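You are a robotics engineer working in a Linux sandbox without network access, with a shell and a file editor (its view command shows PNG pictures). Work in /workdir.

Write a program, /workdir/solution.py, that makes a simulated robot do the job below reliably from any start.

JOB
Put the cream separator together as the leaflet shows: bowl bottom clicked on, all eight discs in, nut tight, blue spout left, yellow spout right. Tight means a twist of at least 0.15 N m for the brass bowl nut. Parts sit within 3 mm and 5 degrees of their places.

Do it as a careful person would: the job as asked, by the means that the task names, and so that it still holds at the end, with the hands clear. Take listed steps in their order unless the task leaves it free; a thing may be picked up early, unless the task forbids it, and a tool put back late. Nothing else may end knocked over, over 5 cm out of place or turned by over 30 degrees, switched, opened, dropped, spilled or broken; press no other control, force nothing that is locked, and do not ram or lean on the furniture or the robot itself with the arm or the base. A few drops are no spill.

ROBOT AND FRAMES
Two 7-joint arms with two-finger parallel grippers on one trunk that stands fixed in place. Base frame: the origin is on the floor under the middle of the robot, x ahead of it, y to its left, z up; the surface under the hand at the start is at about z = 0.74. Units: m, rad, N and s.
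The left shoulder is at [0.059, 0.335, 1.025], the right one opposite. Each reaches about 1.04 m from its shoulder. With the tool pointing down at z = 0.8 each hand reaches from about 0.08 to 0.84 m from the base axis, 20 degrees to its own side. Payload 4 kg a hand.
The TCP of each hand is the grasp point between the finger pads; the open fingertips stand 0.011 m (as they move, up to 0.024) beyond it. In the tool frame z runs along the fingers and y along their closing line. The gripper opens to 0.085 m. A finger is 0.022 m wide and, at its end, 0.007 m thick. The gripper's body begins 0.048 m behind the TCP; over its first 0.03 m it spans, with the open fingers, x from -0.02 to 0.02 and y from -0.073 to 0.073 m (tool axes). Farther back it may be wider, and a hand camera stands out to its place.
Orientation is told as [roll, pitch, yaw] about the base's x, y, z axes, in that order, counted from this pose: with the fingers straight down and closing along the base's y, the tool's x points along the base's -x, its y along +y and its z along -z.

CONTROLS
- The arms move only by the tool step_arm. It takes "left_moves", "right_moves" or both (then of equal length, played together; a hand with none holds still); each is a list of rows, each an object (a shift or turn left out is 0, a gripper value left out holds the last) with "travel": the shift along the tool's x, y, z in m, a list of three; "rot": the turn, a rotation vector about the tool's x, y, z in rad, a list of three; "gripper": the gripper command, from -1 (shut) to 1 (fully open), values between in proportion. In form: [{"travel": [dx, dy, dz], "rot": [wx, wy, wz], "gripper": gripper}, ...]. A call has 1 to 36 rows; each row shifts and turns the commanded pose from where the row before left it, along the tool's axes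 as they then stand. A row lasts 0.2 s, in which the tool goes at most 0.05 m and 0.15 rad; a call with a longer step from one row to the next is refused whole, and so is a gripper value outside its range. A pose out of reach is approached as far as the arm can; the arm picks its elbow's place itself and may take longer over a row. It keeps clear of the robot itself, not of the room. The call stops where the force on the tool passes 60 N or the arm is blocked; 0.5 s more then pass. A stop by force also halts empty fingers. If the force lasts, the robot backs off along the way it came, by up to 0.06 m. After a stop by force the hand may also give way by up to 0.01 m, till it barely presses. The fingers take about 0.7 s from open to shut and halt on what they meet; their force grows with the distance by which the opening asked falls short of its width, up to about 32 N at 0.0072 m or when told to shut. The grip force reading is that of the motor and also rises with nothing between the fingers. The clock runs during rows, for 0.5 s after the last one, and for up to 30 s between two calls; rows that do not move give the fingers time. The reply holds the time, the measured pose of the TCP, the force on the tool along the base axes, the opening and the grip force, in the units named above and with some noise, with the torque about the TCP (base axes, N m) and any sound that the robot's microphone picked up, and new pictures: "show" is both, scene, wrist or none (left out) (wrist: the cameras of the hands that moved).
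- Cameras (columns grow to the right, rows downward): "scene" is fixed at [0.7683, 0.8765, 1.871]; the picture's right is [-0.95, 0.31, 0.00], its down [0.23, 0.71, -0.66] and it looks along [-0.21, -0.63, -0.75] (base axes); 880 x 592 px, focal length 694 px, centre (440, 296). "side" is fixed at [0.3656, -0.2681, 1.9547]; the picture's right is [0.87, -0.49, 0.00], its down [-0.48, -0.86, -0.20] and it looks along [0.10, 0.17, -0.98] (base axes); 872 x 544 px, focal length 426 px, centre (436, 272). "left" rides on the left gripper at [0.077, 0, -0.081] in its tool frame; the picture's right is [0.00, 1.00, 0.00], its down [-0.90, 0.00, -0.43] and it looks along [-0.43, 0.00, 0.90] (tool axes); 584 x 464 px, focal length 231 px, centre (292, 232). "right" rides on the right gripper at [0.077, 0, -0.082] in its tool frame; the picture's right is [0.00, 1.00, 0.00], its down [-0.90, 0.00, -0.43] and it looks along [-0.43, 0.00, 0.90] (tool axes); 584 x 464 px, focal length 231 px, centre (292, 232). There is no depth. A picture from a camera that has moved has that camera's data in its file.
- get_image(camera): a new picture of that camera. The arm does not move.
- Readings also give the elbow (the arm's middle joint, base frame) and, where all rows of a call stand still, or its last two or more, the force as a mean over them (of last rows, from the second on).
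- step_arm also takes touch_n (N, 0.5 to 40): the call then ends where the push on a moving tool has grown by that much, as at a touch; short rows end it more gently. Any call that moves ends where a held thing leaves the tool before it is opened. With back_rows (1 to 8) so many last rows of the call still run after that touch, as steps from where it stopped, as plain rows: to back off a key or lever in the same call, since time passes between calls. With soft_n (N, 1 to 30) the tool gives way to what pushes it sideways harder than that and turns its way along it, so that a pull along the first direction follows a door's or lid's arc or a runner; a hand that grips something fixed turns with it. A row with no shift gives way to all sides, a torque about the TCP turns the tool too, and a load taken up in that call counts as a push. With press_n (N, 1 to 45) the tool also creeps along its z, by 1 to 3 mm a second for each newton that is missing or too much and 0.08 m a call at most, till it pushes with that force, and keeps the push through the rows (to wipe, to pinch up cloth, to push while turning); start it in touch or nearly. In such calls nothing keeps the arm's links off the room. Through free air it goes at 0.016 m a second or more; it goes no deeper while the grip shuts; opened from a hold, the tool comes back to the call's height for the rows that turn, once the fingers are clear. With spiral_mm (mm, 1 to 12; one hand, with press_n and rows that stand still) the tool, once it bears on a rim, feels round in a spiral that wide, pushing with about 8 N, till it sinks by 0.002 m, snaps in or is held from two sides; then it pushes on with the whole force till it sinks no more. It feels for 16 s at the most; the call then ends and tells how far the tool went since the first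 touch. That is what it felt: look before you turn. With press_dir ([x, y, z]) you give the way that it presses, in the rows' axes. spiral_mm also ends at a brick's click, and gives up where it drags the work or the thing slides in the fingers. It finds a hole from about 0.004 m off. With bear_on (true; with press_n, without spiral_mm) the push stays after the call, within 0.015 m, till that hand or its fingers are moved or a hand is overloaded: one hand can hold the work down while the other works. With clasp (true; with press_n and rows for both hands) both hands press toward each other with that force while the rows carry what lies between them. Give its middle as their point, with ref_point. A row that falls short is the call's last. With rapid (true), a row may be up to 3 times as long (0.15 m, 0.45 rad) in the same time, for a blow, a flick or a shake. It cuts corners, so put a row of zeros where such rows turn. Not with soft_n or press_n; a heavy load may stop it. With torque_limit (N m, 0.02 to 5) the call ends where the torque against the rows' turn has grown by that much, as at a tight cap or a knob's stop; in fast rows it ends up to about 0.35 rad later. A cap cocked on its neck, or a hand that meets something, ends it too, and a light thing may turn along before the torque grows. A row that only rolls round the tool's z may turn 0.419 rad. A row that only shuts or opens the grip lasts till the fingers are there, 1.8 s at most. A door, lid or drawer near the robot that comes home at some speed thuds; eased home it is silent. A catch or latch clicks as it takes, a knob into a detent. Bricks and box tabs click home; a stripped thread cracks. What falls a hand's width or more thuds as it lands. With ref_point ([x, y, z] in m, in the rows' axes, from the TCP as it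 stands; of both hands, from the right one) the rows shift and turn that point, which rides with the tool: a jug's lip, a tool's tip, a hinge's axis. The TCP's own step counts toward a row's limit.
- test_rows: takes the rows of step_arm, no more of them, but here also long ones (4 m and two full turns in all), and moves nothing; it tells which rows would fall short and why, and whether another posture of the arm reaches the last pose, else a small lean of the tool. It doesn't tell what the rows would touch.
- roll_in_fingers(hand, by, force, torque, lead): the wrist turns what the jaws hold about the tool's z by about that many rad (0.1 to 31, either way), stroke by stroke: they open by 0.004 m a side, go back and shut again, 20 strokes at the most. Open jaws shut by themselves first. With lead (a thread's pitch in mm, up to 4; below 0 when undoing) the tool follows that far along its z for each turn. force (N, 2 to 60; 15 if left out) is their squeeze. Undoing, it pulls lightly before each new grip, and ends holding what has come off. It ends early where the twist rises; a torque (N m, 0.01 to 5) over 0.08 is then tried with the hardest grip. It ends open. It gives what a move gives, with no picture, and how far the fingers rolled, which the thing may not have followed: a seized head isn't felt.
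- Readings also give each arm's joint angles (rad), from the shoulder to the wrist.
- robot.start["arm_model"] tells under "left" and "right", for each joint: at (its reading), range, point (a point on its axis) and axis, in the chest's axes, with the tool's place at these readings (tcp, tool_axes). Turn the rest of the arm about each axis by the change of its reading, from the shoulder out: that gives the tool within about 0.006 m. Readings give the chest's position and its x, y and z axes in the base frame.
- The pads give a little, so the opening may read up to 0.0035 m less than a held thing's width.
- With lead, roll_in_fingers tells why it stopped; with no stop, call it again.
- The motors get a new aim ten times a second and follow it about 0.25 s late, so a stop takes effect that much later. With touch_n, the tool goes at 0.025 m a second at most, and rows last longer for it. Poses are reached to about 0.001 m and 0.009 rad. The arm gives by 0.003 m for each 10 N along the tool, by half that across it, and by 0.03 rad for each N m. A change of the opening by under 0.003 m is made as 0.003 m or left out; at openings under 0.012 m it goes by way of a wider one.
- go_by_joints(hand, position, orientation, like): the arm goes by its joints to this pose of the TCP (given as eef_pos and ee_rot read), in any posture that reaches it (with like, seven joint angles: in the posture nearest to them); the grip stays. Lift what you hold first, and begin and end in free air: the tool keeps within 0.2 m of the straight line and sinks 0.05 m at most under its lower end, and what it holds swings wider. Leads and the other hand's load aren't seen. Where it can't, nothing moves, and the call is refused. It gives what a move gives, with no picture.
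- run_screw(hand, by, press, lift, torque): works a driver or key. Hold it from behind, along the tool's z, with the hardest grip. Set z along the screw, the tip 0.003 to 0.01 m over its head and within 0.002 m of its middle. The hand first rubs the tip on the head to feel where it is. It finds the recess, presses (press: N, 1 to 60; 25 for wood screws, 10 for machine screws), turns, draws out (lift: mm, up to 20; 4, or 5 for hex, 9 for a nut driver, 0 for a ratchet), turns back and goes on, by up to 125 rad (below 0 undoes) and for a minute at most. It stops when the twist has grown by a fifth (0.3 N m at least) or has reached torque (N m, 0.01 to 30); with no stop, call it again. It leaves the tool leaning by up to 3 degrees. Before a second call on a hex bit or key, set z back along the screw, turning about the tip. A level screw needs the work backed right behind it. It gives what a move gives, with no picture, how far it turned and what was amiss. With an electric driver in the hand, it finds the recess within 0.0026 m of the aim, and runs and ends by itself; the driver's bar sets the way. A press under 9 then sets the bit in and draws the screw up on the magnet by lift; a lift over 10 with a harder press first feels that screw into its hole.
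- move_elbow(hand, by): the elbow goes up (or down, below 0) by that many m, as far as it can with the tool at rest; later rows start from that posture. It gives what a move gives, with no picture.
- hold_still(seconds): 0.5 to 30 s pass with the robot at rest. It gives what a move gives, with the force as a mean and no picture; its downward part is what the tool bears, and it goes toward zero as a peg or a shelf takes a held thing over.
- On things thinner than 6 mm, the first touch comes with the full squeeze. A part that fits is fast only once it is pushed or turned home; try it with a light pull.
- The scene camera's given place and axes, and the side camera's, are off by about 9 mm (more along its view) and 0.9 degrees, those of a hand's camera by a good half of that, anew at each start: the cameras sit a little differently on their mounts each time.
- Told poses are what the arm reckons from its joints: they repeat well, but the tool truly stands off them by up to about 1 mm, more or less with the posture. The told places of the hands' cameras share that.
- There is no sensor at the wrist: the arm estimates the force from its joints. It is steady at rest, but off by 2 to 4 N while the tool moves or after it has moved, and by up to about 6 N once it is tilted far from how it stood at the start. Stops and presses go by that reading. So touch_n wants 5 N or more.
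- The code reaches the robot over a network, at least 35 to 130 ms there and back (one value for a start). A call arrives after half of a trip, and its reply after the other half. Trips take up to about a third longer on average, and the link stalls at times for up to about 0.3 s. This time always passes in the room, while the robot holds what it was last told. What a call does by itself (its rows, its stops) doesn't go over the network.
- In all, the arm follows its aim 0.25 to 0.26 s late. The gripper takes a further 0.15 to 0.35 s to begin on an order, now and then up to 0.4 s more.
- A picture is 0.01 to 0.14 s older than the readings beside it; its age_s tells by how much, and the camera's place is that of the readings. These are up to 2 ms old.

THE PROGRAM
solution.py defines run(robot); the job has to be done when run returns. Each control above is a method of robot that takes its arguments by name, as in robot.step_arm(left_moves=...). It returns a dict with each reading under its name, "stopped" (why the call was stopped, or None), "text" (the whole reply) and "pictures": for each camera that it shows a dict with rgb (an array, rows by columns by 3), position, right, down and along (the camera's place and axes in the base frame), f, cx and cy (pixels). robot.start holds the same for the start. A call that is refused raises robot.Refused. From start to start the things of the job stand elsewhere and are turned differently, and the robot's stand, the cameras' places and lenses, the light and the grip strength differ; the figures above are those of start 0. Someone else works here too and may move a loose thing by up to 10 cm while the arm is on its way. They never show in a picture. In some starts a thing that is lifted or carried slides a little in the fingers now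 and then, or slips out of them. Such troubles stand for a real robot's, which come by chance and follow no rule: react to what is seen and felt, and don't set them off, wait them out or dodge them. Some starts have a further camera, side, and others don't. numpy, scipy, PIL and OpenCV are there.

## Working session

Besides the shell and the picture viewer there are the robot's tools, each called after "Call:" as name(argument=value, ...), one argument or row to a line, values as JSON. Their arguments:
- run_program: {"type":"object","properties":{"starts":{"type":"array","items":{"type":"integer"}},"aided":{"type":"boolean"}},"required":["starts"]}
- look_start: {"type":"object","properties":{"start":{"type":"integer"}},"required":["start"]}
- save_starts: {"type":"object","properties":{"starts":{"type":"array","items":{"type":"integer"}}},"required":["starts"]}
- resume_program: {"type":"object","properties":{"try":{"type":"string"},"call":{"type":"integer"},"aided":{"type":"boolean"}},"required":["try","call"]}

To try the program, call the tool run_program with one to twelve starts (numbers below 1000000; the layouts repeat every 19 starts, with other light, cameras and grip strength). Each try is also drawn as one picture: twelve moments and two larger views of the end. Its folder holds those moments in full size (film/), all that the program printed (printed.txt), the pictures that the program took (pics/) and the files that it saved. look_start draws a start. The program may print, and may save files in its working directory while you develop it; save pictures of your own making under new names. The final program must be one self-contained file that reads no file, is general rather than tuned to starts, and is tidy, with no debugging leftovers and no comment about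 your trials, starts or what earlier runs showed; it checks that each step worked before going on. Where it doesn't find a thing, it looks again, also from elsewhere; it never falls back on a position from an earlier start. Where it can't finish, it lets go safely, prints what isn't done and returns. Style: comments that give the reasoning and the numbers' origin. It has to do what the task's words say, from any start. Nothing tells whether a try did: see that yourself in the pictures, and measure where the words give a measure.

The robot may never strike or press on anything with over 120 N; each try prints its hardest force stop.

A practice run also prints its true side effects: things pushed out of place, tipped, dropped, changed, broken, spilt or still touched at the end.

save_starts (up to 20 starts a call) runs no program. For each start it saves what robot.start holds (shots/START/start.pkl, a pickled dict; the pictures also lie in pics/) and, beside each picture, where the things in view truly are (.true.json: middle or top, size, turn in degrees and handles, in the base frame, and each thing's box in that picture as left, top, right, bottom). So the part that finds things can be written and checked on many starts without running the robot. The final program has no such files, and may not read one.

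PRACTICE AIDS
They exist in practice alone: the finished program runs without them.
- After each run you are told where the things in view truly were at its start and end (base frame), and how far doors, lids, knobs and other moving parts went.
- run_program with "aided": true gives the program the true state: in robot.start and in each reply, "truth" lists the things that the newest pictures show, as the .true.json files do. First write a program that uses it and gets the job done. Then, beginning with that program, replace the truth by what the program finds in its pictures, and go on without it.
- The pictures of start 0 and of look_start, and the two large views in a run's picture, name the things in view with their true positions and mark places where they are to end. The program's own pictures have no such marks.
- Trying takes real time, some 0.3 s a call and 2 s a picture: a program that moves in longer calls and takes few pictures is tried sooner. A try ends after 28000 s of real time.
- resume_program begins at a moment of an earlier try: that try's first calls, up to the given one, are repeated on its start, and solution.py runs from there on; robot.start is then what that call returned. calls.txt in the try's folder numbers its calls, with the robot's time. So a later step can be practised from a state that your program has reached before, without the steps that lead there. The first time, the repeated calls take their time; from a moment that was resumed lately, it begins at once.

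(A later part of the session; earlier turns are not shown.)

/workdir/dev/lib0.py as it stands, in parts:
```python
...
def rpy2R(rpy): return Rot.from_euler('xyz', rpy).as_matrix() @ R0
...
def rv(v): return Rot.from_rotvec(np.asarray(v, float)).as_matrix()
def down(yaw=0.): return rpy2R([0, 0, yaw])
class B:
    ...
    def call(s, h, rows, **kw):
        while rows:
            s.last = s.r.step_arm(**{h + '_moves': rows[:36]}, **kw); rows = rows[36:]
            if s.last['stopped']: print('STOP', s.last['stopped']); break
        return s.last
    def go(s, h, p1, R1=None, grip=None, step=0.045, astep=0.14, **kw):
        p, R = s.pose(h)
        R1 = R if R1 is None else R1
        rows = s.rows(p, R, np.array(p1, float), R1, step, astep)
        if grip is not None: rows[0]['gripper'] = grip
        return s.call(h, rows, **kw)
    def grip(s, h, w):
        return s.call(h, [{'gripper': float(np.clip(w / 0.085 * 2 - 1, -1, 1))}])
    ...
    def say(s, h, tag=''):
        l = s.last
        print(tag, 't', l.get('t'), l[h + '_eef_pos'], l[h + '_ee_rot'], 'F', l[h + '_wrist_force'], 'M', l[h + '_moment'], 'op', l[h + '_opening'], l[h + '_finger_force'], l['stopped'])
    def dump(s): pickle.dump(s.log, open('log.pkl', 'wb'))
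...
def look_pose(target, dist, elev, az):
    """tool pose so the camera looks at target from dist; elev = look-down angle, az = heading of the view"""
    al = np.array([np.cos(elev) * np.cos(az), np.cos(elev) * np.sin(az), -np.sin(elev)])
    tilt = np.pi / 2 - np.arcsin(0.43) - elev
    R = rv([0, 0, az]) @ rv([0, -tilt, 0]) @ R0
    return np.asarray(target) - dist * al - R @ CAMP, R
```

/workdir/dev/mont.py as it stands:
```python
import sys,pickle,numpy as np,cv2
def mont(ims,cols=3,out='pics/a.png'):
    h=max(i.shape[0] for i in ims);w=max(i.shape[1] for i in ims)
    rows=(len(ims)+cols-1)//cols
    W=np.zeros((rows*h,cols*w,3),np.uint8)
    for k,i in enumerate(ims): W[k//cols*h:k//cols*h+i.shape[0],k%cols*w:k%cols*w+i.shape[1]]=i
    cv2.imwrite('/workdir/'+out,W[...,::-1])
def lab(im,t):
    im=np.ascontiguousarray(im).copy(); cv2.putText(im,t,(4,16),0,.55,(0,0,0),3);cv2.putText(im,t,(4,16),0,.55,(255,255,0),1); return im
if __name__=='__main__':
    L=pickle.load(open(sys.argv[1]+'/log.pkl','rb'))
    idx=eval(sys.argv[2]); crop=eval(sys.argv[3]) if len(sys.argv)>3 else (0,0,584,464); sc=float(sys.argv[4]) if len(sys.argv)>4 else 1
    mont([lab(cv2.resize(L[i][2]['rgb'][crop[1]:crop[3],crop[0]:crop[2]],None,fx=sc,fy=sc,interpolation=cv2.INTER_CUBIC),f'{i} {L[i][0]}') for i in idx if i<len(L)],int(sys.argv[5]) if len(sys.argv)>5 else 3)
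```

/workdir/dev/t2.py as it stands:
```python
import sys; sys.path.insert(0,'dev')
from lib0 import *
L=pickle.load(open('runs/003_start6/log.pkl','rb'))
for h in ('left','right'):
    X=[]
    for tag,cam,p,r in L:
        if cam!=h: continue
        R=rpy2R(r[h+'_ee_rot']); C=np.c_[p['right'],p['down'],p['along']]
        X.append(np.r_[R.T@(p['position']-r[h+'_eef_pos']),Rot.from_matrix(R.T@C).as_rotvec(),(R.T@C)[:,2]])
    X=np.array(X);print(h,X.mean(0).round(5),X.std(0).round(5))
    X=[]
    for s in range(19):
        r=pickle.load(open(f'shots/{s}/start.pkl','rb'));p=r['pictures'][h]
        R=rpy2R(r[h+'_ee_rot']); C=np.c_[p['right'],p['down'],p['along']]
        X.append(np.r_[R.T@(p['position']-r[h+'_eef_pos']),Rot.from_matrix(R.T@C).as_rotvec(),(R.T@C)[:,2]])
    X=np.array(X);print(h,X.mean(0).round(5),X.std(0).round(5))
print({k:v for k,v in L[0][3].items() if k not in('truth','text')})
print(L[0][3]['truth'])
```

```bash
cd /workdir; python3 -c "
import pickle
L=pickle.load(open('runs/003_start6/log.pkl','rb'))
print({k:v for k,v in L[1][3].items()}); print({k:v for k,v in L[1][2].items() if k!='rgb'})" | cut -c1-1500
sed -i 's/^    for tag,cam,p,r in L:/    for tag,cam,p,r in []:/; s/^    X=np.array(X);print(h,X.mean(0).round(5),X.std(0).round(5))\n    X=\[\]//' dev/t2.py; python3 dev/t2.py 2>&1| grep -v nan | cut -c1-300 | grep -v -i warn| head
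```

```text
{'stopped': None, 'text': 'taken', 'taken': '', 'truth': [{'name': 'red rubber ring', 'centre': [0.507, 0.478, 0.742], 'size': [0.074, 0.074, 0.005], 'yaw': -77.0, 'tilt': 0, 'foot_top_z': [0.74, 0.745]}, {'name': 'separator disc', 'centre': [0.259, 0.1, 0.753], 'size': [0.063, 0.061, 0.026], 'yaw': 23.0, 'tilt': 0, 'foot_top_z': [0.74, 0.766]}, {'name': 'separator disc', 'centre': [0.301, 0.19, 0.753], 'size': [0.063, 0.061, 0.026], 'yaw': -87.0, 'tilt': 0, 'foot_top_z': [0.74, 0.766]}, {'name': 'separator disc', 'centre': [0.307, 0.293, 0.753], 'size': [0.063, 0.061, 0.026], 'yaw': -96.0, 'tilt': 0, 'foot_top_z': [0.74, 0.766]}, {'name': 'separator disc', 'centre': [0.314, 0.424, 0.753], 'size': [0.063, 0.061, 0.026], 'yaw': 82.0, 'tilt': 0, 'foot_top_z': [0.74, 0.766]}, {'name': 'separator disc', 'centre': [0.361, 0.046, 0.753], 'size': [0.063, 0.061, 0.026], 'yaw': -90.0, 'tilt': 0, 'foot_top_z': [0.74, 0.766]}, {'name': 'separator disc', 'centre': [0.389, 0.179, 0.753], 'size': [0.063, 0.061, 0.026], 'yaw': -113.0, 'tilt': 0, 'foot_top_z': [0.74, 0.766]}, {'name': 'separator disc', 'centre': [0.39, 0.29, 0.753], 'size': [0.063, 0.061, 0.026], 'yaw': -90.0, 'tilt': 0, 'foot_top_z': [0.74, 0.766]}, {'name': 'separator disc', 'centre': [0.405, 0.374, 0.753], 'size': [0.063, 0.061, 0.026], 'yaw': -90.0, 'tilt': 0, 'foot_top_z': [0.74, 0.766]}, {'name': 'white top disc', 'centre': [0.577, 0.236, 0.758], 'size': [0.063, 0.061, 0.036], 'yaw': -86.0, 'tilt': 0, 'foot_top_z': [0.
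{'position': array([ 0.4309, -0.0296,  0.9267]), 'right': array([1.0e-04, 1.0e+00, 2.5e-03]), 'down': array([ 0.8968, -0.0012,  0.4426]), 'along': array([ 0.4426,  0.0021, -0.8968]), 'f': 231.4, 'cx': 292.0, 'cy': 232.0, 'age_s': 0.046}
  X=np.array(X);print(h,X.mean(0).round(5),X.std(0).round(5))
  ret = ret.dtype.type(ret / rcount)
  ret = _var(a, axis=axis, dtype=dtype, out=out, ddof=ddof,
  arrmean = um.true_divide(arrmean, div, out=arrmean,
  ret = ret.dtype.type(ret / rcount)
left [ 7.68900e-02  5.00000e-05 -8.12200e-02 -3.48980e-01 -3.48780e-01
  1.54271e+00 -4.30340e-01  7.00000e-05  9.02690e-01] [0.00015 0.00027 0.00015 0.00096 0.00129 0.00077 0.00076 0.00116 0.00037]
right [ 7.70800e-02 -6.00000e-05 -8.06100e-02 -3.49360e-01 -3.48820e-01
  1.54269e+00 -4.30580e-01  2.70000e-04  9.02570e-01] [0.00046 0.00026 0.00019 0.00099 0.00132 0.00111 0.00093 0.00106 0.00043]
{'stopped': None, 'taken': ''}
```

```bash
cd /workdir; cat > dev/geo.py <<'EOF'
import sys; sys.path.insert(0,'/workdir/dev')
from lib0 import *
from mont import mont, lab
import cv2
from scipy.optimize import least_squares
def cam(p,d):
    C=np.c_[p['right'],p['down'],p['along']]; U,_,V=np.linalg.svd(C); C=U@V
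    return p['position']+C@d[:3], C@rv(d[3:6]), p['f']*(1+(d[6] if len(d)>6 else 0)), (d[7] if len(d)>7 else 0)
def proj(p,d,X):
    o,C,f,k=cam(p,d); Y=(X-o)@C; n=Y[...,:2]/Y[...,2:]
    n=n*(1+k*(n**2).sum(-1,keepdims=True))
    return n*f+[p['cx']-.5,p['cy']-.5]
def circ(c,r,z,a): return np.c_[c[0]+r*np.cos(a),c[1]+r*np.sin(a),z+0*a]
def samp(im,uv): return cv2.remap(im,uv[...,0].astype(np.float32),uv[...,1].astype(np.float32),cv2.INTER_CUBIC,borderMode=cv2.BORDER_REPLICATE)
def edges(p,d,c,r,z,w,pol=0,n=90):
    a=np.linspace(0,2*np.pi,n,endpoint=False)
    u=proj(p,d,circ(c,r,z,a)); t=proj(p,d,circ(c,r,z,a+.01))-u; t/=np.linalg.norm(t,axis=1)[:,None]
    nn=np.c_[t[:,1],-t[:,0]]; nn*=np.sign(((proj(p,d,circ(c,r+.001,z,a))-u)*nn).sum(1))[:,None]
    s=np.arange(-w-1,w+1.01,.25)
    im=cv2.GaussianBlur(p['rgb'].astype(np.float32),(0,0),.7)
    P=samp(im,u[:,None]+s[None,:,None]*nn[:,None]); G=P[:,4:]-P[:,:-4]; s=s[2:-2]
    g=np.linalg.norm(G,axis=2) if pol==0 else pol*G.sum(2)/1.7
    k=g.argmax(1); ok=(k>0)&(k<len(s)-1)&(g.max(1)>12)&(u[:,0]>3)&(u[:,0]<580)&(u[:,1]>3)&((u[:,1]<268)|((abs(u[:,0]-292)<75)&(u[:,1]<380)))
    k=np.clip(k,1,len(s)-2);i=np.arange(n);den=g[i,k-1]-2*g[i,k]+g[i,k+1]
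    off=s[k]+.25*.5*(g[i,k-1]-g[i,k+1])/np.where(abs(den)<1e-6,-1,den)
    return a[ok],(u+off[:,None]*nn)[ok],nn[ok]
def draw(p,d,items,sc=3,crop=None):
    im=cv2.resize(p['rgb'],None,fx=sc,fy=sc,interpolation=cv2.INTER_CUBIC)
    for c,r,z in items:
        for u in proj(p,d,circ(c,r,z,np.linspace(0,6.28,72))):
            x,y=((u+.5)*sc-.5).round().astype(int)
            if 0<=x<im.shape[1] and 0<=y<im.shape[0]: im[y:y+2,x:x+2]=(255,0,255)
    if crop: im=im[crop[1]*sc:crop[3]*sc,crop[0]*sc:crop[2]*sc]
    return im
EOF
cat > dev/t3.py <<'EOF'
from geo import *
L=pickle.load(open('runs/003_start6/log.pkl','rb'))
d=np.zeros(8)
O={'base':[.488,-.029],'chamber':[.613,-.207],'tank':[.587,-.447],'float':[.674,-.05],'disc':[.314,.424],'ring':[.507,.478],'hood':[.493,.235]}
items=[(O['base'],.043,.81),(O['chamber'],.058,.78),(O['tank'],.07,.806),(O['float'],.025,.75),(O['disc'],.013,.766),(O['disc'],.031,.74),(O['ring'],.037,.745),(O['hood'],.016,.828)]
mont([draw(L[i][2],d,items,2,(142,90,442,350)) for i in (1,2,4,6,8,14,15,17,18)])
EOF
python3 dev/t3.py
```

```text
(no output)
```

View /workdir/pics/a.png

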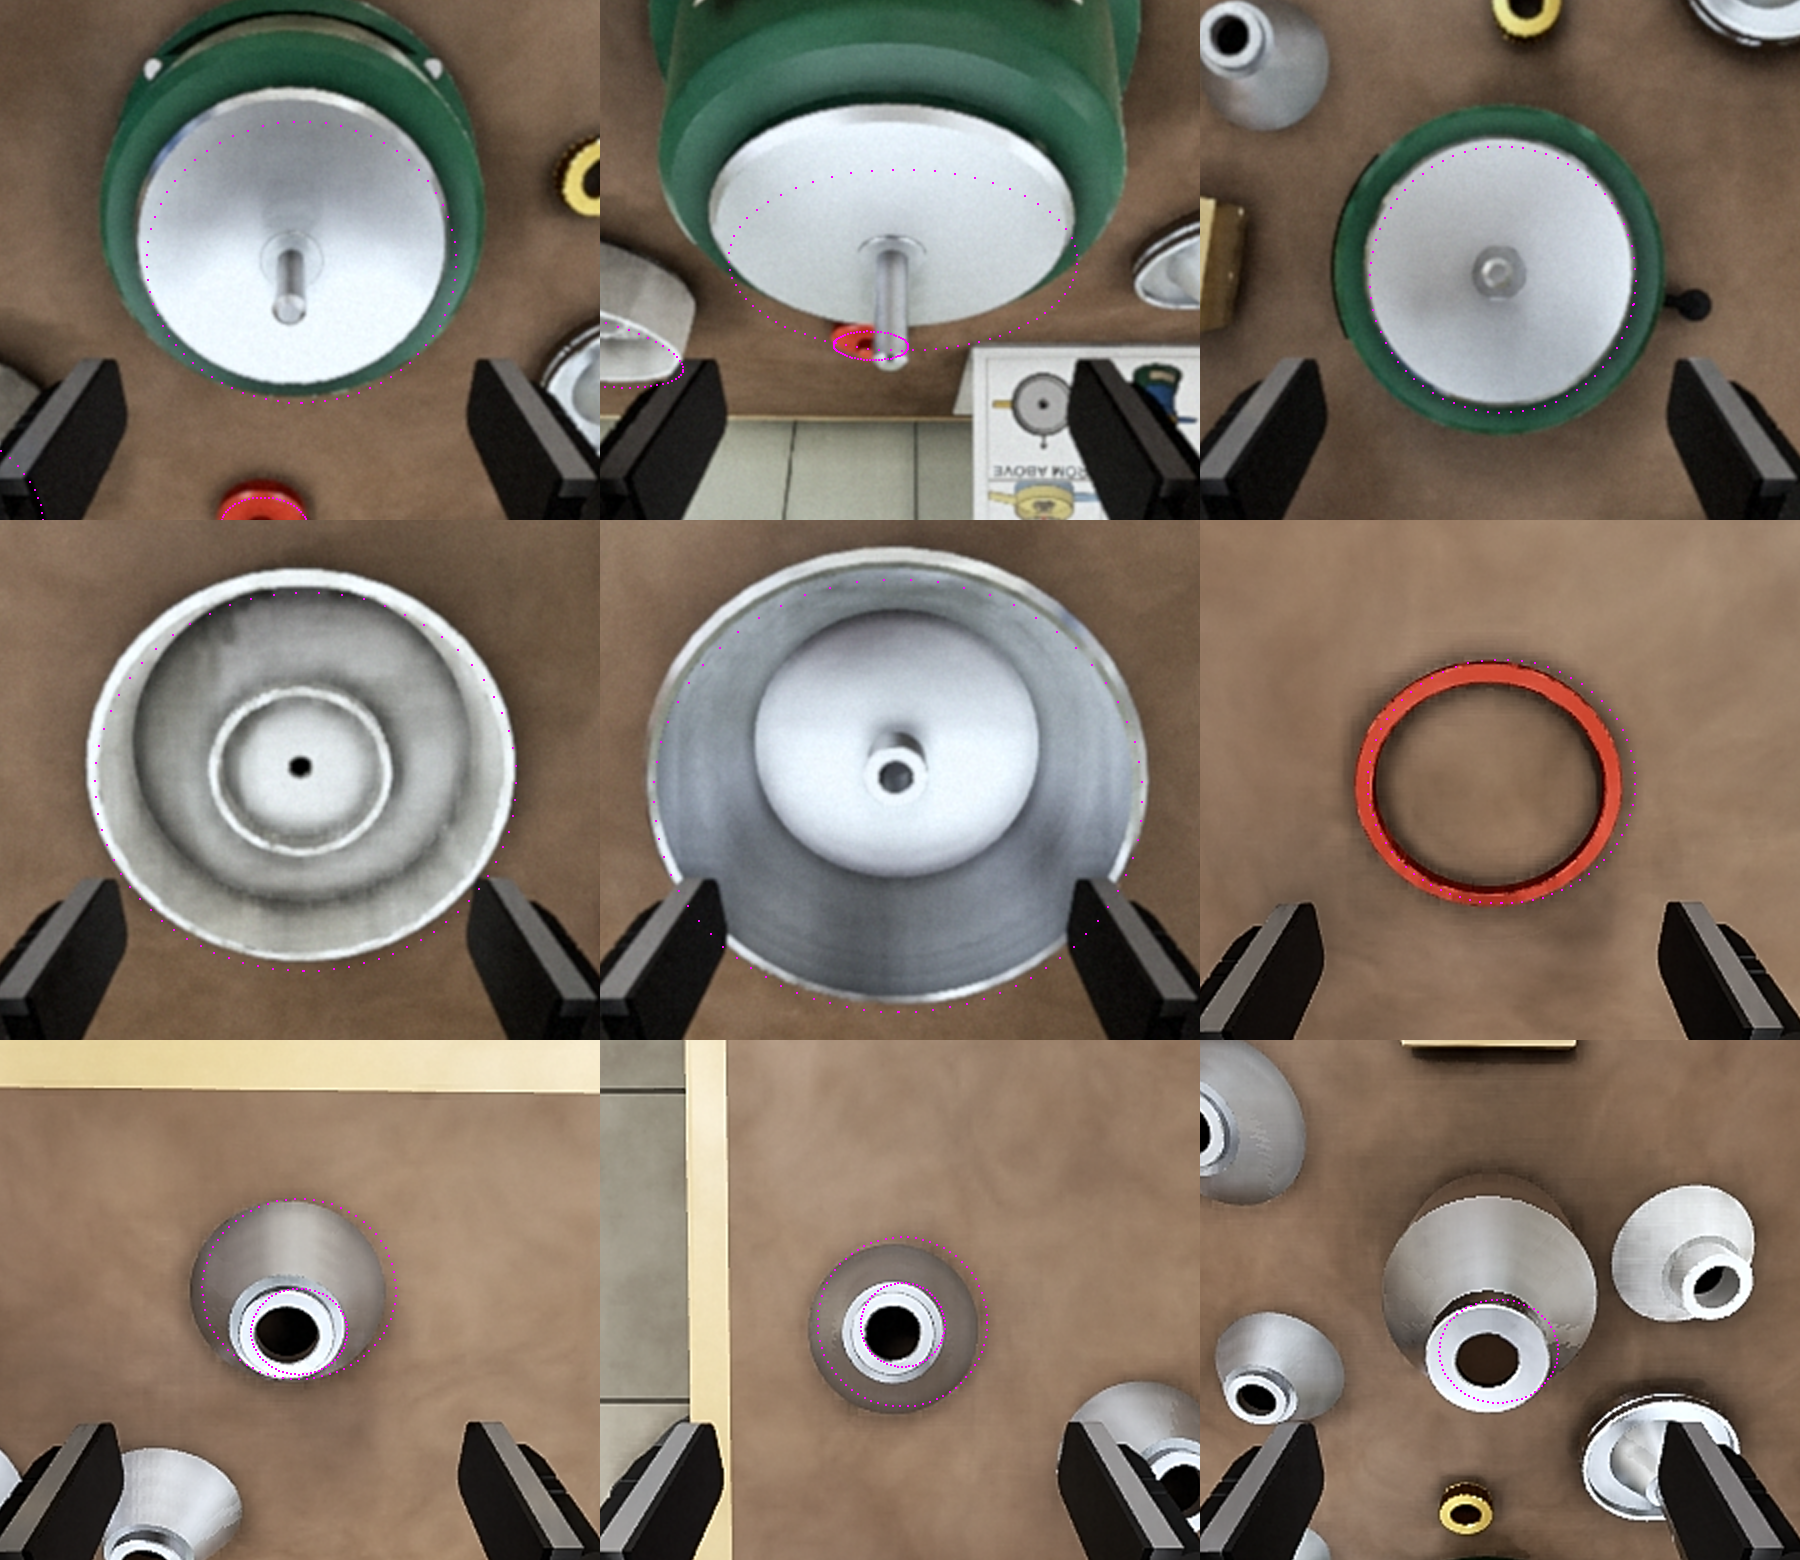

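```bash
cd /workdir; cat > dev/t3.py <<'EOF'
from geo import *
L=pickle.load(open('runs/003_start6/log.pkl','rb'))
T=L[0][3]['truth']
discs=[t['centre'][:2] for t in T if t['name']=='separator disc']
objs=[np.array(c,float) for c in discs]+[np.array(c) for c in ([.613,-.207],[.587,-.447],[.507,.478],[.488,-.029])]
# circles: r,z,pol
cs=[[.0095,.766,1],[.058,.78,-1],[.003,.743,1],[.037,.745,0],[.046,.802,-1],[.0045,.765,1]]
obs=[(i,0) for i in range(8)]+[(8,1),(8,2),(10,3),(11,4)]
D={'left':np.zeros(8),'right':np.zeros(8)}
D['left'][0]=.003; D['right'][:2]=[.002,.005]
O=np.array(objs);O0=O.copy();CS=np.array(cs)[:,:2].copy()
for it,w in enumerate((6,5,4,3,2,2,1.5)):
    M=[]
    for vi,(tag,h,p,_) in enumerate(L):
        for oi,ci in obs:
            o,C,_,_=cam(p,D[h]); v=np.r_[O[oi],CS[ci,1]]-o
            if np.linalg.norm(v)>.3 or v@C[:,2]<.05 or -v[2]/np.linalg.norm(v)<.5: continue
            a,u,n=edges(p,D[h],O[oi],CS[ci,0],CS[ci,1],w,cs[ci][2],60)
            if len(a)>30: M.append((vi,h,p,oi,ci,a,u,n))
    def un(x): return {'left':x[:8],'right':x[8:16]},x[16:16+O.size].reshape(-1,2),x[16+O.size:].reshape(-1,2)
    def res(x):
        D,O_,CS_=un(x)
        r=[((proj(p,D[h],circ(O_[oi],*CS_[ci],a))-u)*n).sum(1) for vi,h,p,oi,ci,a,u,n in M]
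        k=1 if it>2 else 1e-3
        return np.concatenate(r+[(O_-O0)[:-1].ravel()/.0005,(CS_[[0,1,3],1]-[.766,.78,.745])/.0001,(CS_-np.array(cs)[:,:2]).ravel()/.01,x[[6,7,14,15]]/(.05*k)])
    s=least_squares(res,np.r_[D['left'],D['right'],O.ravel(),CS.ravel()],loss='soft_l1',f_scale=.5,x_scale=.001,max_nfev=15)
    D,O,CS=un(s.x); print(w,len(M),np.median(abs(s.fun)),D['left'].round(4),D['right'].round(4))
print((O-O0).round(4),CS.round(4))
for vi,h,p,oi,ci,a,u,n in M:
    r=((proj(p,D[h],circ(O[oi],*CS[ci],a))-u)*n).sum(1); k=abs(r)<1.2
    t=np.linalg.lstsq(np.c_[n,np.ones(len(n))][k],r[k],rcond=None)[0]; print((vi,oi,ci),t.round(2),end='; ')
pickle.dump((D,O),open('dev/cal6.pkl','wb'))
EOF
time python3 dev/t3.py
```

```text
6 25 0.39207103656736664 [ 0.002  -0.0016  0.0007  0.0009  0.0042  0.0011 -0.      0.    ] [ 0.001   0.0046 -0.0001  0.0024 -0.0023  0.0019 -0.     -0.    ]
5 25 0.3185899203898913 [ 0.0018 -0.0007  0.0008  0.0073  0.006   0.0017 -0.      0.    ] [ 0.0019  0.0054  0.0007  0.0065 -0.0071  0.0029 -0.     -0.    ]
4 25 0.31693092920318033 [ 0.0018 -0.0005  0.0008  0.0086  0.006   0.0017 -0.     -0.    ] [ 0.002   0.0055  0.0008  0.0068 -0.0074  0.0029 -0.     -0.    ]
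3 25 0.2689907879210505 [ 0.0017 -0.0004  0.0021  0.009   0.0067  0.0022 -0.0116  0.0008] [ 0.0019  0.005   0.0039  0.0041 -0.0069  0.0038 -0.0127 -0.0085]
2 25 0.2633443110141822 [ 0.0017 -0.0002  0.0023  0.0108  0.0064  0.0024 -0.0143  0.0018] [ 0.0016  0.0048  0.0081  0.0026 -0.0054  0.0034 -0.0159 -0.0402]
2 25 0.2611218400155948 [ 0.0017 -0.0002  0.0023  0.0107  0.0064  0.0024 -0.0143  0.0017] [ 0.0016  0.0048  0.008   0.0024 -0.0055  0.0034 -0.0157 -0.0397]
1.5 24 0.2521277779962761 [ 0.0019 -0.0001  0.0021  0.0112  0.0053  0.0022 -0.0137  0.0038] [ 0.0017  0.0049  0.0077  0.0021 -0.0053  0.0032 -0.0127 -0.0438]
[[-0.0006  0.0004]
 [ 0.      0.0001]
 [-0.0011 -0.0007]
 [-0.0006 -0.0009]
 [-0.0004  0.0001]
 [-0.0004 -0.001 ]
 [-0.0002 -0.0005]
 [ 0.      0.    ]
 [ 0.0007 -0.0003]
 [ 0.      0.    ]
 [-0.003  -0.0018]
 [ 0.     -0.0015]] [[0.0085 0.7661]
 [0.0568 0.78  ]
 [0.0034 0.7525]
 [0.0341 0.745 ]
 [0.0438 0.8043]
 [0.0045 0.765 ]]
(0, 4, 0) [0.22 0.38 0.35]; (0, 11, 4) [-0.04  0.26 -0.4 ]; (1, 11, 4) [ 0.2  -0.03  0.18]; (2, 11, 4) [-0.07 -0.16 -0.32]; (3, 11, 4) [-0.13 -0.17 -0.24]; (4, 4, 0) [-0.21  0.13  0.04]; (4, 11, 4) [0.11 0.08 0.57]; (6, 8, 1) [-0.08  0.04  0.09]; (6, 8, 2) [ 0.09 -0.17 -0.15]; (7, 8, 1) [ 0.05  0.04 -0.15]; (7, 8, 2) [0.09 0.1  0.18]; (14, 10, 3) [ 0.04 -0.07 -0.02]; (15, 2, 0) [0.27 0.06 0.08]; (15, 3, 0) [-0.37  0.38 -0.23]; (16, 3, 0) [-0.   -0.17  0.1 ]; (17, 3, 0) [-0.42 -0.16 -0.16]; (18, 1, 0) [0.02 0.02 0.23]; (18, 2, 0) [-0.26  0.55  0.13]; (18, 6, 0) [-0.13  0.14  0.03]; (19, 6, 0) [ 0.1  -0.19  0.12]; (23, 4, 0) [ 0.01 -0.41 -0.01]; (23, 5, 0) [ 0.01 -0.01 -0.  ]; (24, 0, 0) [0.04 0.03 0.08]; (24, 4, 0) [ 0.23 -0.06 -0.21]; 
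real	0m5.756s
user	0m9.188s
sys	0m0.454s
```

```bash
cd /workdir; cat >> dev/lib0.py <<'EOF'
def shot(b, h, tag=''):
    r = b.r.step_arm(**{h + '_moves': [{}]}, show='wrist'); b.last = r
    b.log.append((tag, h, r['pictures'][h], {k: v for k, v in r.items() if k != 'pictures'}))
    return r['pictures'][h]
EOF
cat dev/lib0.py > solution.py; cat >> solution.py <<'EOF'
def run(robot):
    b = B(robot)
    def views(h, name, t, lst):
        for dist, elev, az in lst:
            p, R = look_pose(t, dist, np.radians(elev), np.radians(az))
            b.go(h, p, R)
            b.say(h, name + str(p.round(4)))
            shot(b, h, name)
    b.go('left', [0.35, 0.55, 1.1], down(-0.7))
    views('right', 'c', [0.45, 0.05, 0.76], [(0.3, 64, 0), (0.22, 45, 0), (0.22, 88, -30), (0.25, 64, -60), (0.22, 45, -90), (0.22, 88, -90), (0.25, 64, -130), (0.22, 64, -180), (0.22, 88, -180), (0.25, 45, -180), (0.25, 64, -225), (0.25, 50, -270), (0.2, 80, -270)])
    b.go('right', [0.4, -0.25, 1.1], down(-3.14)); b.go('right', [0.35, -0.55, 1.1], down(-2))
    views('left', 'c', [0.45, 0.15, 0.76], [(0.3, 64, -20), (0.22, 45, 0), (0.22, 88, -30), (0.25, 64, -60), (0.22, 45, -90), (0.22, 88, -90), (0.25, 64, -130), (0.22, 64, -180), (0.22, 88, -180), (0.25, 45, -180), (0.25, 64, -225), (0.25, 50, -270), (0.2, 80, -270)])
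    b.go('left', [0.45, 0.25, 0.95], down(-3.1))
    h = 'left'
    for d in ([0, 0, 0], [0, 0, 0], [.0003, 0, 0], [.0003, 0, 0], [.0003, 0, 0], [.0003, 0, 0], [-.0003, 0, 0], [-.0003, 0, 0], [-.0003, 0, 0], [-.0003, 0, 0], [0, .001, 0], [0, .001, 0], [0, -.001, 0], [0, -.001, 0], [0, 0, .02], [0, 0, -.02], [0, 0, .02], [0, 0, -.02], [0, 0, 0]):
        b.call(h, [{'travel': d}]); b.say(h, str(d))
    r = robot.test_rows(left_moves=[{'travel': [0.5, 0, 0]}, {'travel': [-1.2, 0, 0]}]); print({k: v for k, v in r.items() if k != 'truth'})
    r = robot.test_rows(left_moves=[{'travel': [0.05, 0, 0]}, {'rot': [0, 0, 1]}]); print({k: v for k, v in r.items() if k != 'truth'})
    r = robot.test_rows(left_moves=[{'travel': [0.05, 0, 0]}, {'rot': [0, 0, 3]}, {'rot': [0, 0, 2]}]); print({k: v for k, v in r.items() if k != 'truth'})
    for w in (0.06, 0.04, 0.026, 0.016, 0.008, 0.0):
        b.grip(h, w); b.say(h, str(w)); shot(b, h, 'grip')
    print({k: v for k, v in b.last.items() if k not in ('truth', 'pictures', 'text')})
    b.dump()
EOF
```

```text
(no output)
```

Call:
run_program(
  starts=[6],
)

```text
start 6: the program ran to its end; ended at 103 s after 90 calls; force stops 0; side effects: none; picture: runs/004_start6/film.png
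truly, at the start (base frame, m): red rubber ring middle [0.507, 0.478, 0.742], turned -77.0 degrees; separator disc middle [0.259, 0.1, 0.753], turned 23.0 degrees; separator disc middle [0.301, 0.19, 0.753], turned -87.0 degrees; separator disc middle [0.307, 0.293, 0.753], turned -96.0 degrees; separator disc middle [0.314, 0.424, 0.753], turned 82.0 degrees; separator disc middle [0.361, 0.046, 0.753], turned -90.0 degrees; separator disc middle [0.389, 0.179, 0.753], turned -113.0 degrees; separator disc middle [0.39, 0.29, 0.753], turned -90.0 degrees; separator disc middle [0.405, 0.374, 0.753], turned -90.0 degrees; white top disc middle [0.577, 0.236, 0.758], turned -86.0 degrees; separator bowl hood middle [0.493, 0.235, 0.784], turned -90.0 degrees; blue skim spout middle [0.365, -0.243, 0.786], turned 70.0 degrees; yellow cream spout middle [0.388, -0.5, 0.756], turned 76.0 degrees; white float chamber middle [0.613, -0.207, 0.76], turned 116.0 degrees; red float middle [0.674, -0.05, 0.75], turned 120.0 degrees; steel milk tank middle [0.587, -0.447, 0.773], turned 57.0 degrees
truly, at the end (base frame, m): red rubber ring middle [0.507, 0.478, 0.742], turned -77.0 degrees; separator disc middle [0.259, 0.1, 0.753], turned 23.0 degrees; separator disc middle [0.301, 0.19, 0.753], turned -87.0 degrees; separator disc middle [0.307, 0.293, 0.753], turned -96.0 degrees; separator disc middle [0.314, 0.424, 0.753], turned 82.0 degrees; separator disc middle [0.361, 0.046, 0.753], turned -90.0 degrees; separator disc middle [0.389, 0.179, 0.753], turned -113.0 degrees; separator disc middle [0.39, 0.29, 0.753], turned -90.0 degrees; separator disc middle [0.405, 0.374, 0.753], turned -90.0 degrees; white top disc middle [0.577, 0.236, 0.758], turned -86.0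 degrees; separator bowl hood middle [0.493, 0.235, 0.784], turned -90.0 degrees; blue skim spout middle [0.365, -0.243, 0.786], turned 70.0 degrees; yellow cream spout middle [0.388, -0.5, 0.756], turned 76.0 degrees; white float chamber middle [0.613, -0.207, 0.76], turned 116.0 degrees; red float middle [0.674, -0.05, 0.75], turned 120.0 degrees; steel milk tank middle [0.587, -0.447, 0.773], turned 57.0 degrees
1 None
{'stopped': None, 'text': 'left hand would fall short: row 1, 2 (row 1: joint 4 at its end (1 is at the shoulder); short by 0.195 m and 0.0 rad; another posture of the arm reaches the last pose)', 'left hand would fall short': 'row 1, 2 (row 1: joint 4 at its end (1 is at the shoulder); short by 0.195 m and 0.0 rad; another posture of the arm reaches the last pose)', 'pictures': {}}
{'stopped': None, 'text': 'every row is in reach', 'every row is in reach': '', 'pictures': {}}
{'stopped': None, 'text': 'left hand would fall short: row 3 (row 3: joint 6, 7 at its end (1 is at the shoulder); short by 0.002 m and 0.593 rad; another posture of the arm reaches the last pose)', 'left hand would fall short': 'row 3 (row 3: joint 6, 7 at its end (1 is at the shoulder); short by 0.002 m and 0.593 rad; another posture of the arm reaches the last pose)', 'pictures': {}}
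0.06 t 92.7 [0.4498, 0.2501, 0.9499] [0.0, 0.0, -3.096] F [0.1, 1.2, -1.9] M [-0.28, -0.09, -0.22] op 0.0605 0.1 None
0.04 t 94.7 [0.4498, 0.2501, 0.9499] [0.0, 0.0, -3.096] F [0.1, 1.2, -2.0] M [-0.29, -0.09, -0.21] op 0.0403 0.0 None
0.026 t 96.6 [0.4498, 0.2501, 0.9499] [0.0, 0.0, -3.096] F [0.2, 1.2, -2.0] M [-0.27, -0.07, -0.2] op 0.0264 0.0 None
0.016 t 98.5 [0.4498, 0.2501, 0.9499] [0.0, 0.0, -3.096] F [0.1, 1.2, -1.9] M [-0.28, -0.09, -0.21] op 0.0163 0.0 None
0.008 t 100.5 [0.4498, 0.2501, 0.9499] [0.0, 0.0, -3.096] F [0.1, 1.1, -2.0] M [-0.27, -0.08, -0.2] op 0.0089 0.1 None
0.0 t 102.4 [0.4498, 0.2501, 0.9499] [0.0, 0.0, -3.096] F [0.2, 1.2, -2.0] M [-0.28, -0.09, -0.2] op 0.0 31.5 None
{'stopped': None, 't': 103.2, 'left_eef_pos': [0.4498, 0.2501, 0.9499], 'left_ee_rot': [0.0, 0.0, -3.096], 'left_wrist_force': [0.1, 1.2, -1.9], 'left_mean force': [0.16, 1.19, -1.93], 'left_moment': [-0.29, -0.08, -0.2], 'left_opening': 0.0, 'left_finger_force': 31.7, 'left_joint angles': [0.113, 0.319, -0.11, 1.806, 0.04, 1.018, -0.284], 'left_elbow': [0.1909, 0.32, 1.4241], 'right_eef_pos': [0.3495, -0.549, 1.1007], 'right_ee_rot': [0.003, 0.0, -2.0], 'right_wrist_force': [0.0, 0.4, -0.3], 'right_mean force': [0.04, 0.38, -0.29], 'right_moment': [0.04, 0.06, 0.06], 'right_opening': 0.0852, 'right_finger_force': 0.0, 'right_joint angles': [0.145, 0.145, 0.941, 1.58, -0.119, 1.475, 1.944], 'right_elbow': [0.1258, -0.3281, 1.4401], "left joints allow a turn about the tool's z of": [4.538, -4.014], 'chest position': [0.0, 0.0, 1.0248], 'chest axes': [[1.0, 0.0, 0.0], [0.0, 1.0, 0.0], [0.0, 0.0, 1.0]]}
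```

```bash
cd /workdir; sed -n '1,4p;27,46p' runs/004_start6/printed.txt | cut -c1-150; cat > dev/t4.py <<'EOF'
from geo import *
L=pickle.load(open('runs/004_start6/log.pkl','rb'))
for h in ('right','left'):
    X=[]
    for tag,c,p,r in L:
        if c!=h: continue
        R=rpy2R(r[h+'_ee_rot']); C=np.c_[p['right'],p['down'],p['along']]
        X.append(np.r_[R.T@(p['position']-r[h+'_eef_pos']),Rot.from_matrix(R.T@C).as_rotvec()])
    X=np.array(X);print(h,X.mean(0).round(5),X.std(0).round(5))
# generic bundle adjustment on SIFT matches
sift=cv2.SIFT_create(contrastThreshold=.02)
for h in ('right','left'):
    V=[p for tag,c,p,r in L if c==h and tag=='c']
    F=[]
    for p in V:
        g=cv2.resize(cv2.cvtColor(p['rgb'],cv2.COLOR_RGB2GRAY),None,fx=2,fy=2,interpolation=cv2.INTER_CUBIC)
        k,d=sift.detectAndCompute(g,None); u=(np.array([q.pt for q in k])-.25+.5)/2-.5
        m=(u[:,1]<262)|((abs(u[:,0]-292)<70)&(u[:,1]<380)); F.append((u[m],d[m]))
    P=[]
    for i in range(len(V)):
        for j in range(i):
            for a,b in cv2.BFMatcher().knnMatch(F[i][1],F[j][1],k=2):
                if a.distance<.7*b.distance: P.append((i,j,*F[i][0][a.queryIdx],*F[j][0][a.trainIdx]))
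    P=np.array(P); I=P[:,0].astype(int);J=P[:,1].astype(int)
    def res(d):
        cs=[cam(p,d) for p in V]; o=np.array([c[0] for c in cs]);C=np.array([c[1] for c in cs]);f=cs[0][2]
        def ray(I,u):
            n0=(u-[291.5,231.5]-d[8:10])/f; n=n0
            for _ in range(4): n=n0/(1+d[7]*(n**2).sum(1,keepdims=True))
            r=np.einsum('nij,nj->ni',C[I],np.c_[n,np.ones(len(n))]); return r/np.linalg.norm(r,axis=1)[:,None]
        a=ray(I,P[:,2:4]);b=ray(J,P[:,4:6]);t=o[I]-o[J];t/=np.linalg.norm(t,axis=1)[:,None]
        e=(np.cross(a,b)*t).sum(1)/np.sqrt((np.cross(a,t)**2).sum(1)+(np.cross(b,t)**2).sum(1)); return e*f
    for free in (6,8,10):
      d=np.zeros(free)
      for sc in (3,1,.4):
        s=least_squares(lambda x:res(np.r_[x,np.zeros(10-free)]),d,loss='cauchy',f_scale=sc,x_scale='jac'); d=s.x
      print(h,len(P),(abs(s.fun)<1).sum(),round(s.cost,1),np.median(abs(s.fun[abs(s.fun)<1])).round(3),d.round(4))
EOF
time python3 dev/t4.py; python3 dev/mont.py runs/004_start6 "range(26,32)" "(0,0,584,464)" 1 3
```

```text
c[0.3962 0.05   0.9494] t 3.0 [0.3958, 0.0505, 0.9492] [-0.003, -0.009, 0.0] F [1.1, 0.6, -0.6] M [-0.08, 0.02, 0.02] op 0.0852 0.0 None
c[0.3941 0.05   0.865 ] t 5.0 [0.3946, 0.0504, 0.8657] [0.0, -0.339, -0.004] F [0.1, 1.0, 0.0] M [-0.04, 0.04, 0.02] op 0.0852 0.1 None
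c[0.4766 0.0347 0.8749] t 7.9 [0.4773, 0.0347, 0.8743] [0.002, 0.406, -0.518] F [0.5, 0.5, -0.2] M [-0.21, 0.0, 0.22] op 0.0852 0.1 None
c[0.4341 0.0776 0.9044] t 10.4 [0.4343, 0.0778, 0.9047] [0.0, -0.01, -1.05] F [0.0, 0.7, -0.3] M [-0.06, -0.09, 0.23] op 0.0852 0.0 None
[0, 0, 0] t 77.4 [0.4494, 0.2494, 0.9502] [0.0, 0.0, -3.096] F [0.7, -0.4, -0.9] M [0.12, 0.08, -0.11] op 0.0852 0.0 None
[0, 0, 0] t 78.2 [0.4494, 0.2494, 0.9502] [0.0, 0.0, -3.096] F [0.7, -0.4, -0.8] M [0.13, 0.08, -0.11] op 0.0852 0.1 None
[0.0003, 0, 0] t 79.0 [0.4506, 0.25, 0.9503] [0.0, 0.0, -3.096] F [0.4, -1.4, -0.3] M [0.29, 0.04, -0.07] op 0.0852 0.0 None
[0.0003, 0, 0] t 79.7 [0.4505, 0.2499, 0.9502] [0.0, 0.0, -3.096] F [0.4, -1.5, -0.4] M [0.3, 0.04, -0.08] op 0.0852 0.1 None
[0.0003, 0, 0] t 80.5 [0.4505, 0.2499, 0.9503] [0.0, 0.0, -3.096] F [0.4, -1.4, -0.4] M [0.28, 0.04, -0.08] op 0.0852 0.1 None
[0.0003, 0, 0] t 81.2 [0.4513, 0.2502, 0.9505] [0.0, 0.0, -3.096] F [-0.6, -0.2, 0.3] M [0.07, -0.07, -0.13] op 0.0852 0.1 None
[-0.0003, 0, 0] t 82.0 [0.4503, 0.2501, 0.9502] [0.0, 0.0, -3.096] F [-1.2, 0.3, -0.7] M [0.06, -0.14, -0.13] op 0.0852 0.0 None
[-0.0003, 0, 0] t 82.8 [0.4504, 0.2501, 0.9503] [0.0, 0.0, -3.096] F [-1.3, 0.3, -0.8] M [0.06, -0.15, -0.13] op 0.0852 0.1 None
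[-0.0003, 0, 0] t 83.5 [0.4504, 0.2502, 0.9503] [0.0, 0.0, -3.096] F [-1.3, 0.3, -0.7] M [0.05, -0.16, -0.13] op 0.0852 0.0 None
[-0.0003, 0, 0] t 84.3 [0.4504, 0.2502, 0.9503] [0.0, 0.0, -3.096] F [-1.3, 0.3, -0.6] M [0.05, -0.15, -0.13] op 0.0852 0.1 None
[0, 0.001, 0] t 85.1 [0.4495, 0.2496, 0.9502] [0.0, 0.0, -3.096] F [0.6, 1.0, 0.6] M [-0.13, 0.08, -0.05] op 0.0852 0.1 None
[0, 0.001, 0] t 85.8 [0.4499, 0.2485, 0.9505] [0.0, 0.0, -3.096] F [-0.8, 1.1, 0.9] M [-0.18, -0.19, -0.06] op 0.0852 0.2 None
[0, -0.001, 0] t 86.6 [0.4493, 0.2495, 0.9502] [0.0, 0.0, -3.096] F [-1.0, 2.1, 0.1] M [-0.27, -0.18, -0.08] op 0.0852 0.1 None
[0, -0.001, 0] t 87.4 [0.4494, 0.2495, 0.9503] [0.0, 0.0, -3.096] F [-1.0, 2.2, 0.1] M [-0.28, -0.18, -0.08] op 0.0852 0.0 None
[0, 0, 0.02] t 88.1 [0.4492, 0.2504, 0.93] [0.0, -0.002, -3.098] F [-1.3, 1.9, 1.9] M [-0.27, -0.31, -0.15] op 0.0852 0.1 None
[0, 0, -0.02] t 88.9 [0.45, 0.2502, 0.9512] [0.0, 0.002, -3.096] F [-0.3, 0.0, -0.7] M [0.0, -0.17, -0.05] op 0.0852 0.1 None
[0, 0, 0.02] t 89.7 [0.4501, 0.25, 0.9297] [0.0, -0.002, -3.096] F [0.9, 1.6, 1.1] M [-0.17, 0.09, 0.14] op 0.0852 0.1 None
[0, 0, -0.02] t 90.4 [0.4501, 0.25, 0.9503] [0.0, 0.002, -3.096] F [0.1, 1.2, -1.8] M [-0.28, -0.1, -0.21] op 0.0852 0.1 None
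[0, 0, 0] t 91.2 [0.4498, 0.2501, 0.9499] [0.0, 0.0, -3.096] F [0.1, 1.3, -1.9] M [-0.29, -0.1, -0.2] op 0.0852 0.1 None
{'stopped': None, 'text': 'left hand would fall short: row 1, 2 (row 1: joint 4 at its end (1 is at the shoulder); short by 0.195 m and 0.0 rad; anoth
right [ 7.68700e-02  2.00000e-05 -8.06900e-02 -3.48840e-01 -3.48790e-01
  1.54241e+00] [0.0004  0.00026 0.00024 0.00131 0.00099 0.00064]
left [ 7.6860e-02 -1.0000e-04 -8.1280e-02 -3.4926e-01 -3.4865e-01  1.5430e+00] [0.00024 0.00015 0.00014 0.00082 0.00128 0.00096]
right 1720 370 881.4 0.392 [-0.0004  0.0064  0.004   0.0076  0.0014 -0.0167]
right 1720 1720 0.0 0.0 [-2.0000e-04  7.8000e-03 -7.6000e-02  1.2100e-02 -5.7000e-03 -4.0800e-02
 -1.0000e+00 -1.0522e+00]
right 1720 1720 0.0 0.0 [-3.0000000e-04  1.1900000e-02 -5.3300000e-02  2.6300000e-02
 -7.8000000e-03 -2.6300000e-02 -1.0000000e+00 -2.1056534e+03
  6.7530000e-01 -9.7268000e+00]
left 4486 678 2572.2 0.249 [ 0.0018 -0.0023 -0.0009 -0.0003  0.0046  0.008 ]
left 4486 4486 0.0 0.0 [ 0.0011  0.0118 -0.0896  0.1623  0.0011 -0.029  -1.     -0.0948]
left 4486 4486 0.0 0.0 [ 8.0000e-04  1.1200e-02 -1.6360e-01  8.9100e-02  3.5000e-03 -4.4600e-02
 -1.0000e+00 -1.1732e+00 -4.7830e-01 -8.4499e+00]/workdir/dev/t4.py:28: RuntimeWarning: divide by zero encountered in divide
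  n0=(u-[291.5,231.5]-d[8:10])/f; n=n0
/workdir/dev/t4.py:29: RuntimeWarning: invalid value encountered in divide
  for _ in range(4): n=n0/(1+d[7]*(n**2).sum(1,keepdims=True))

real	0m10.809s
user	0m18.078s
sys	0m0.564s
```

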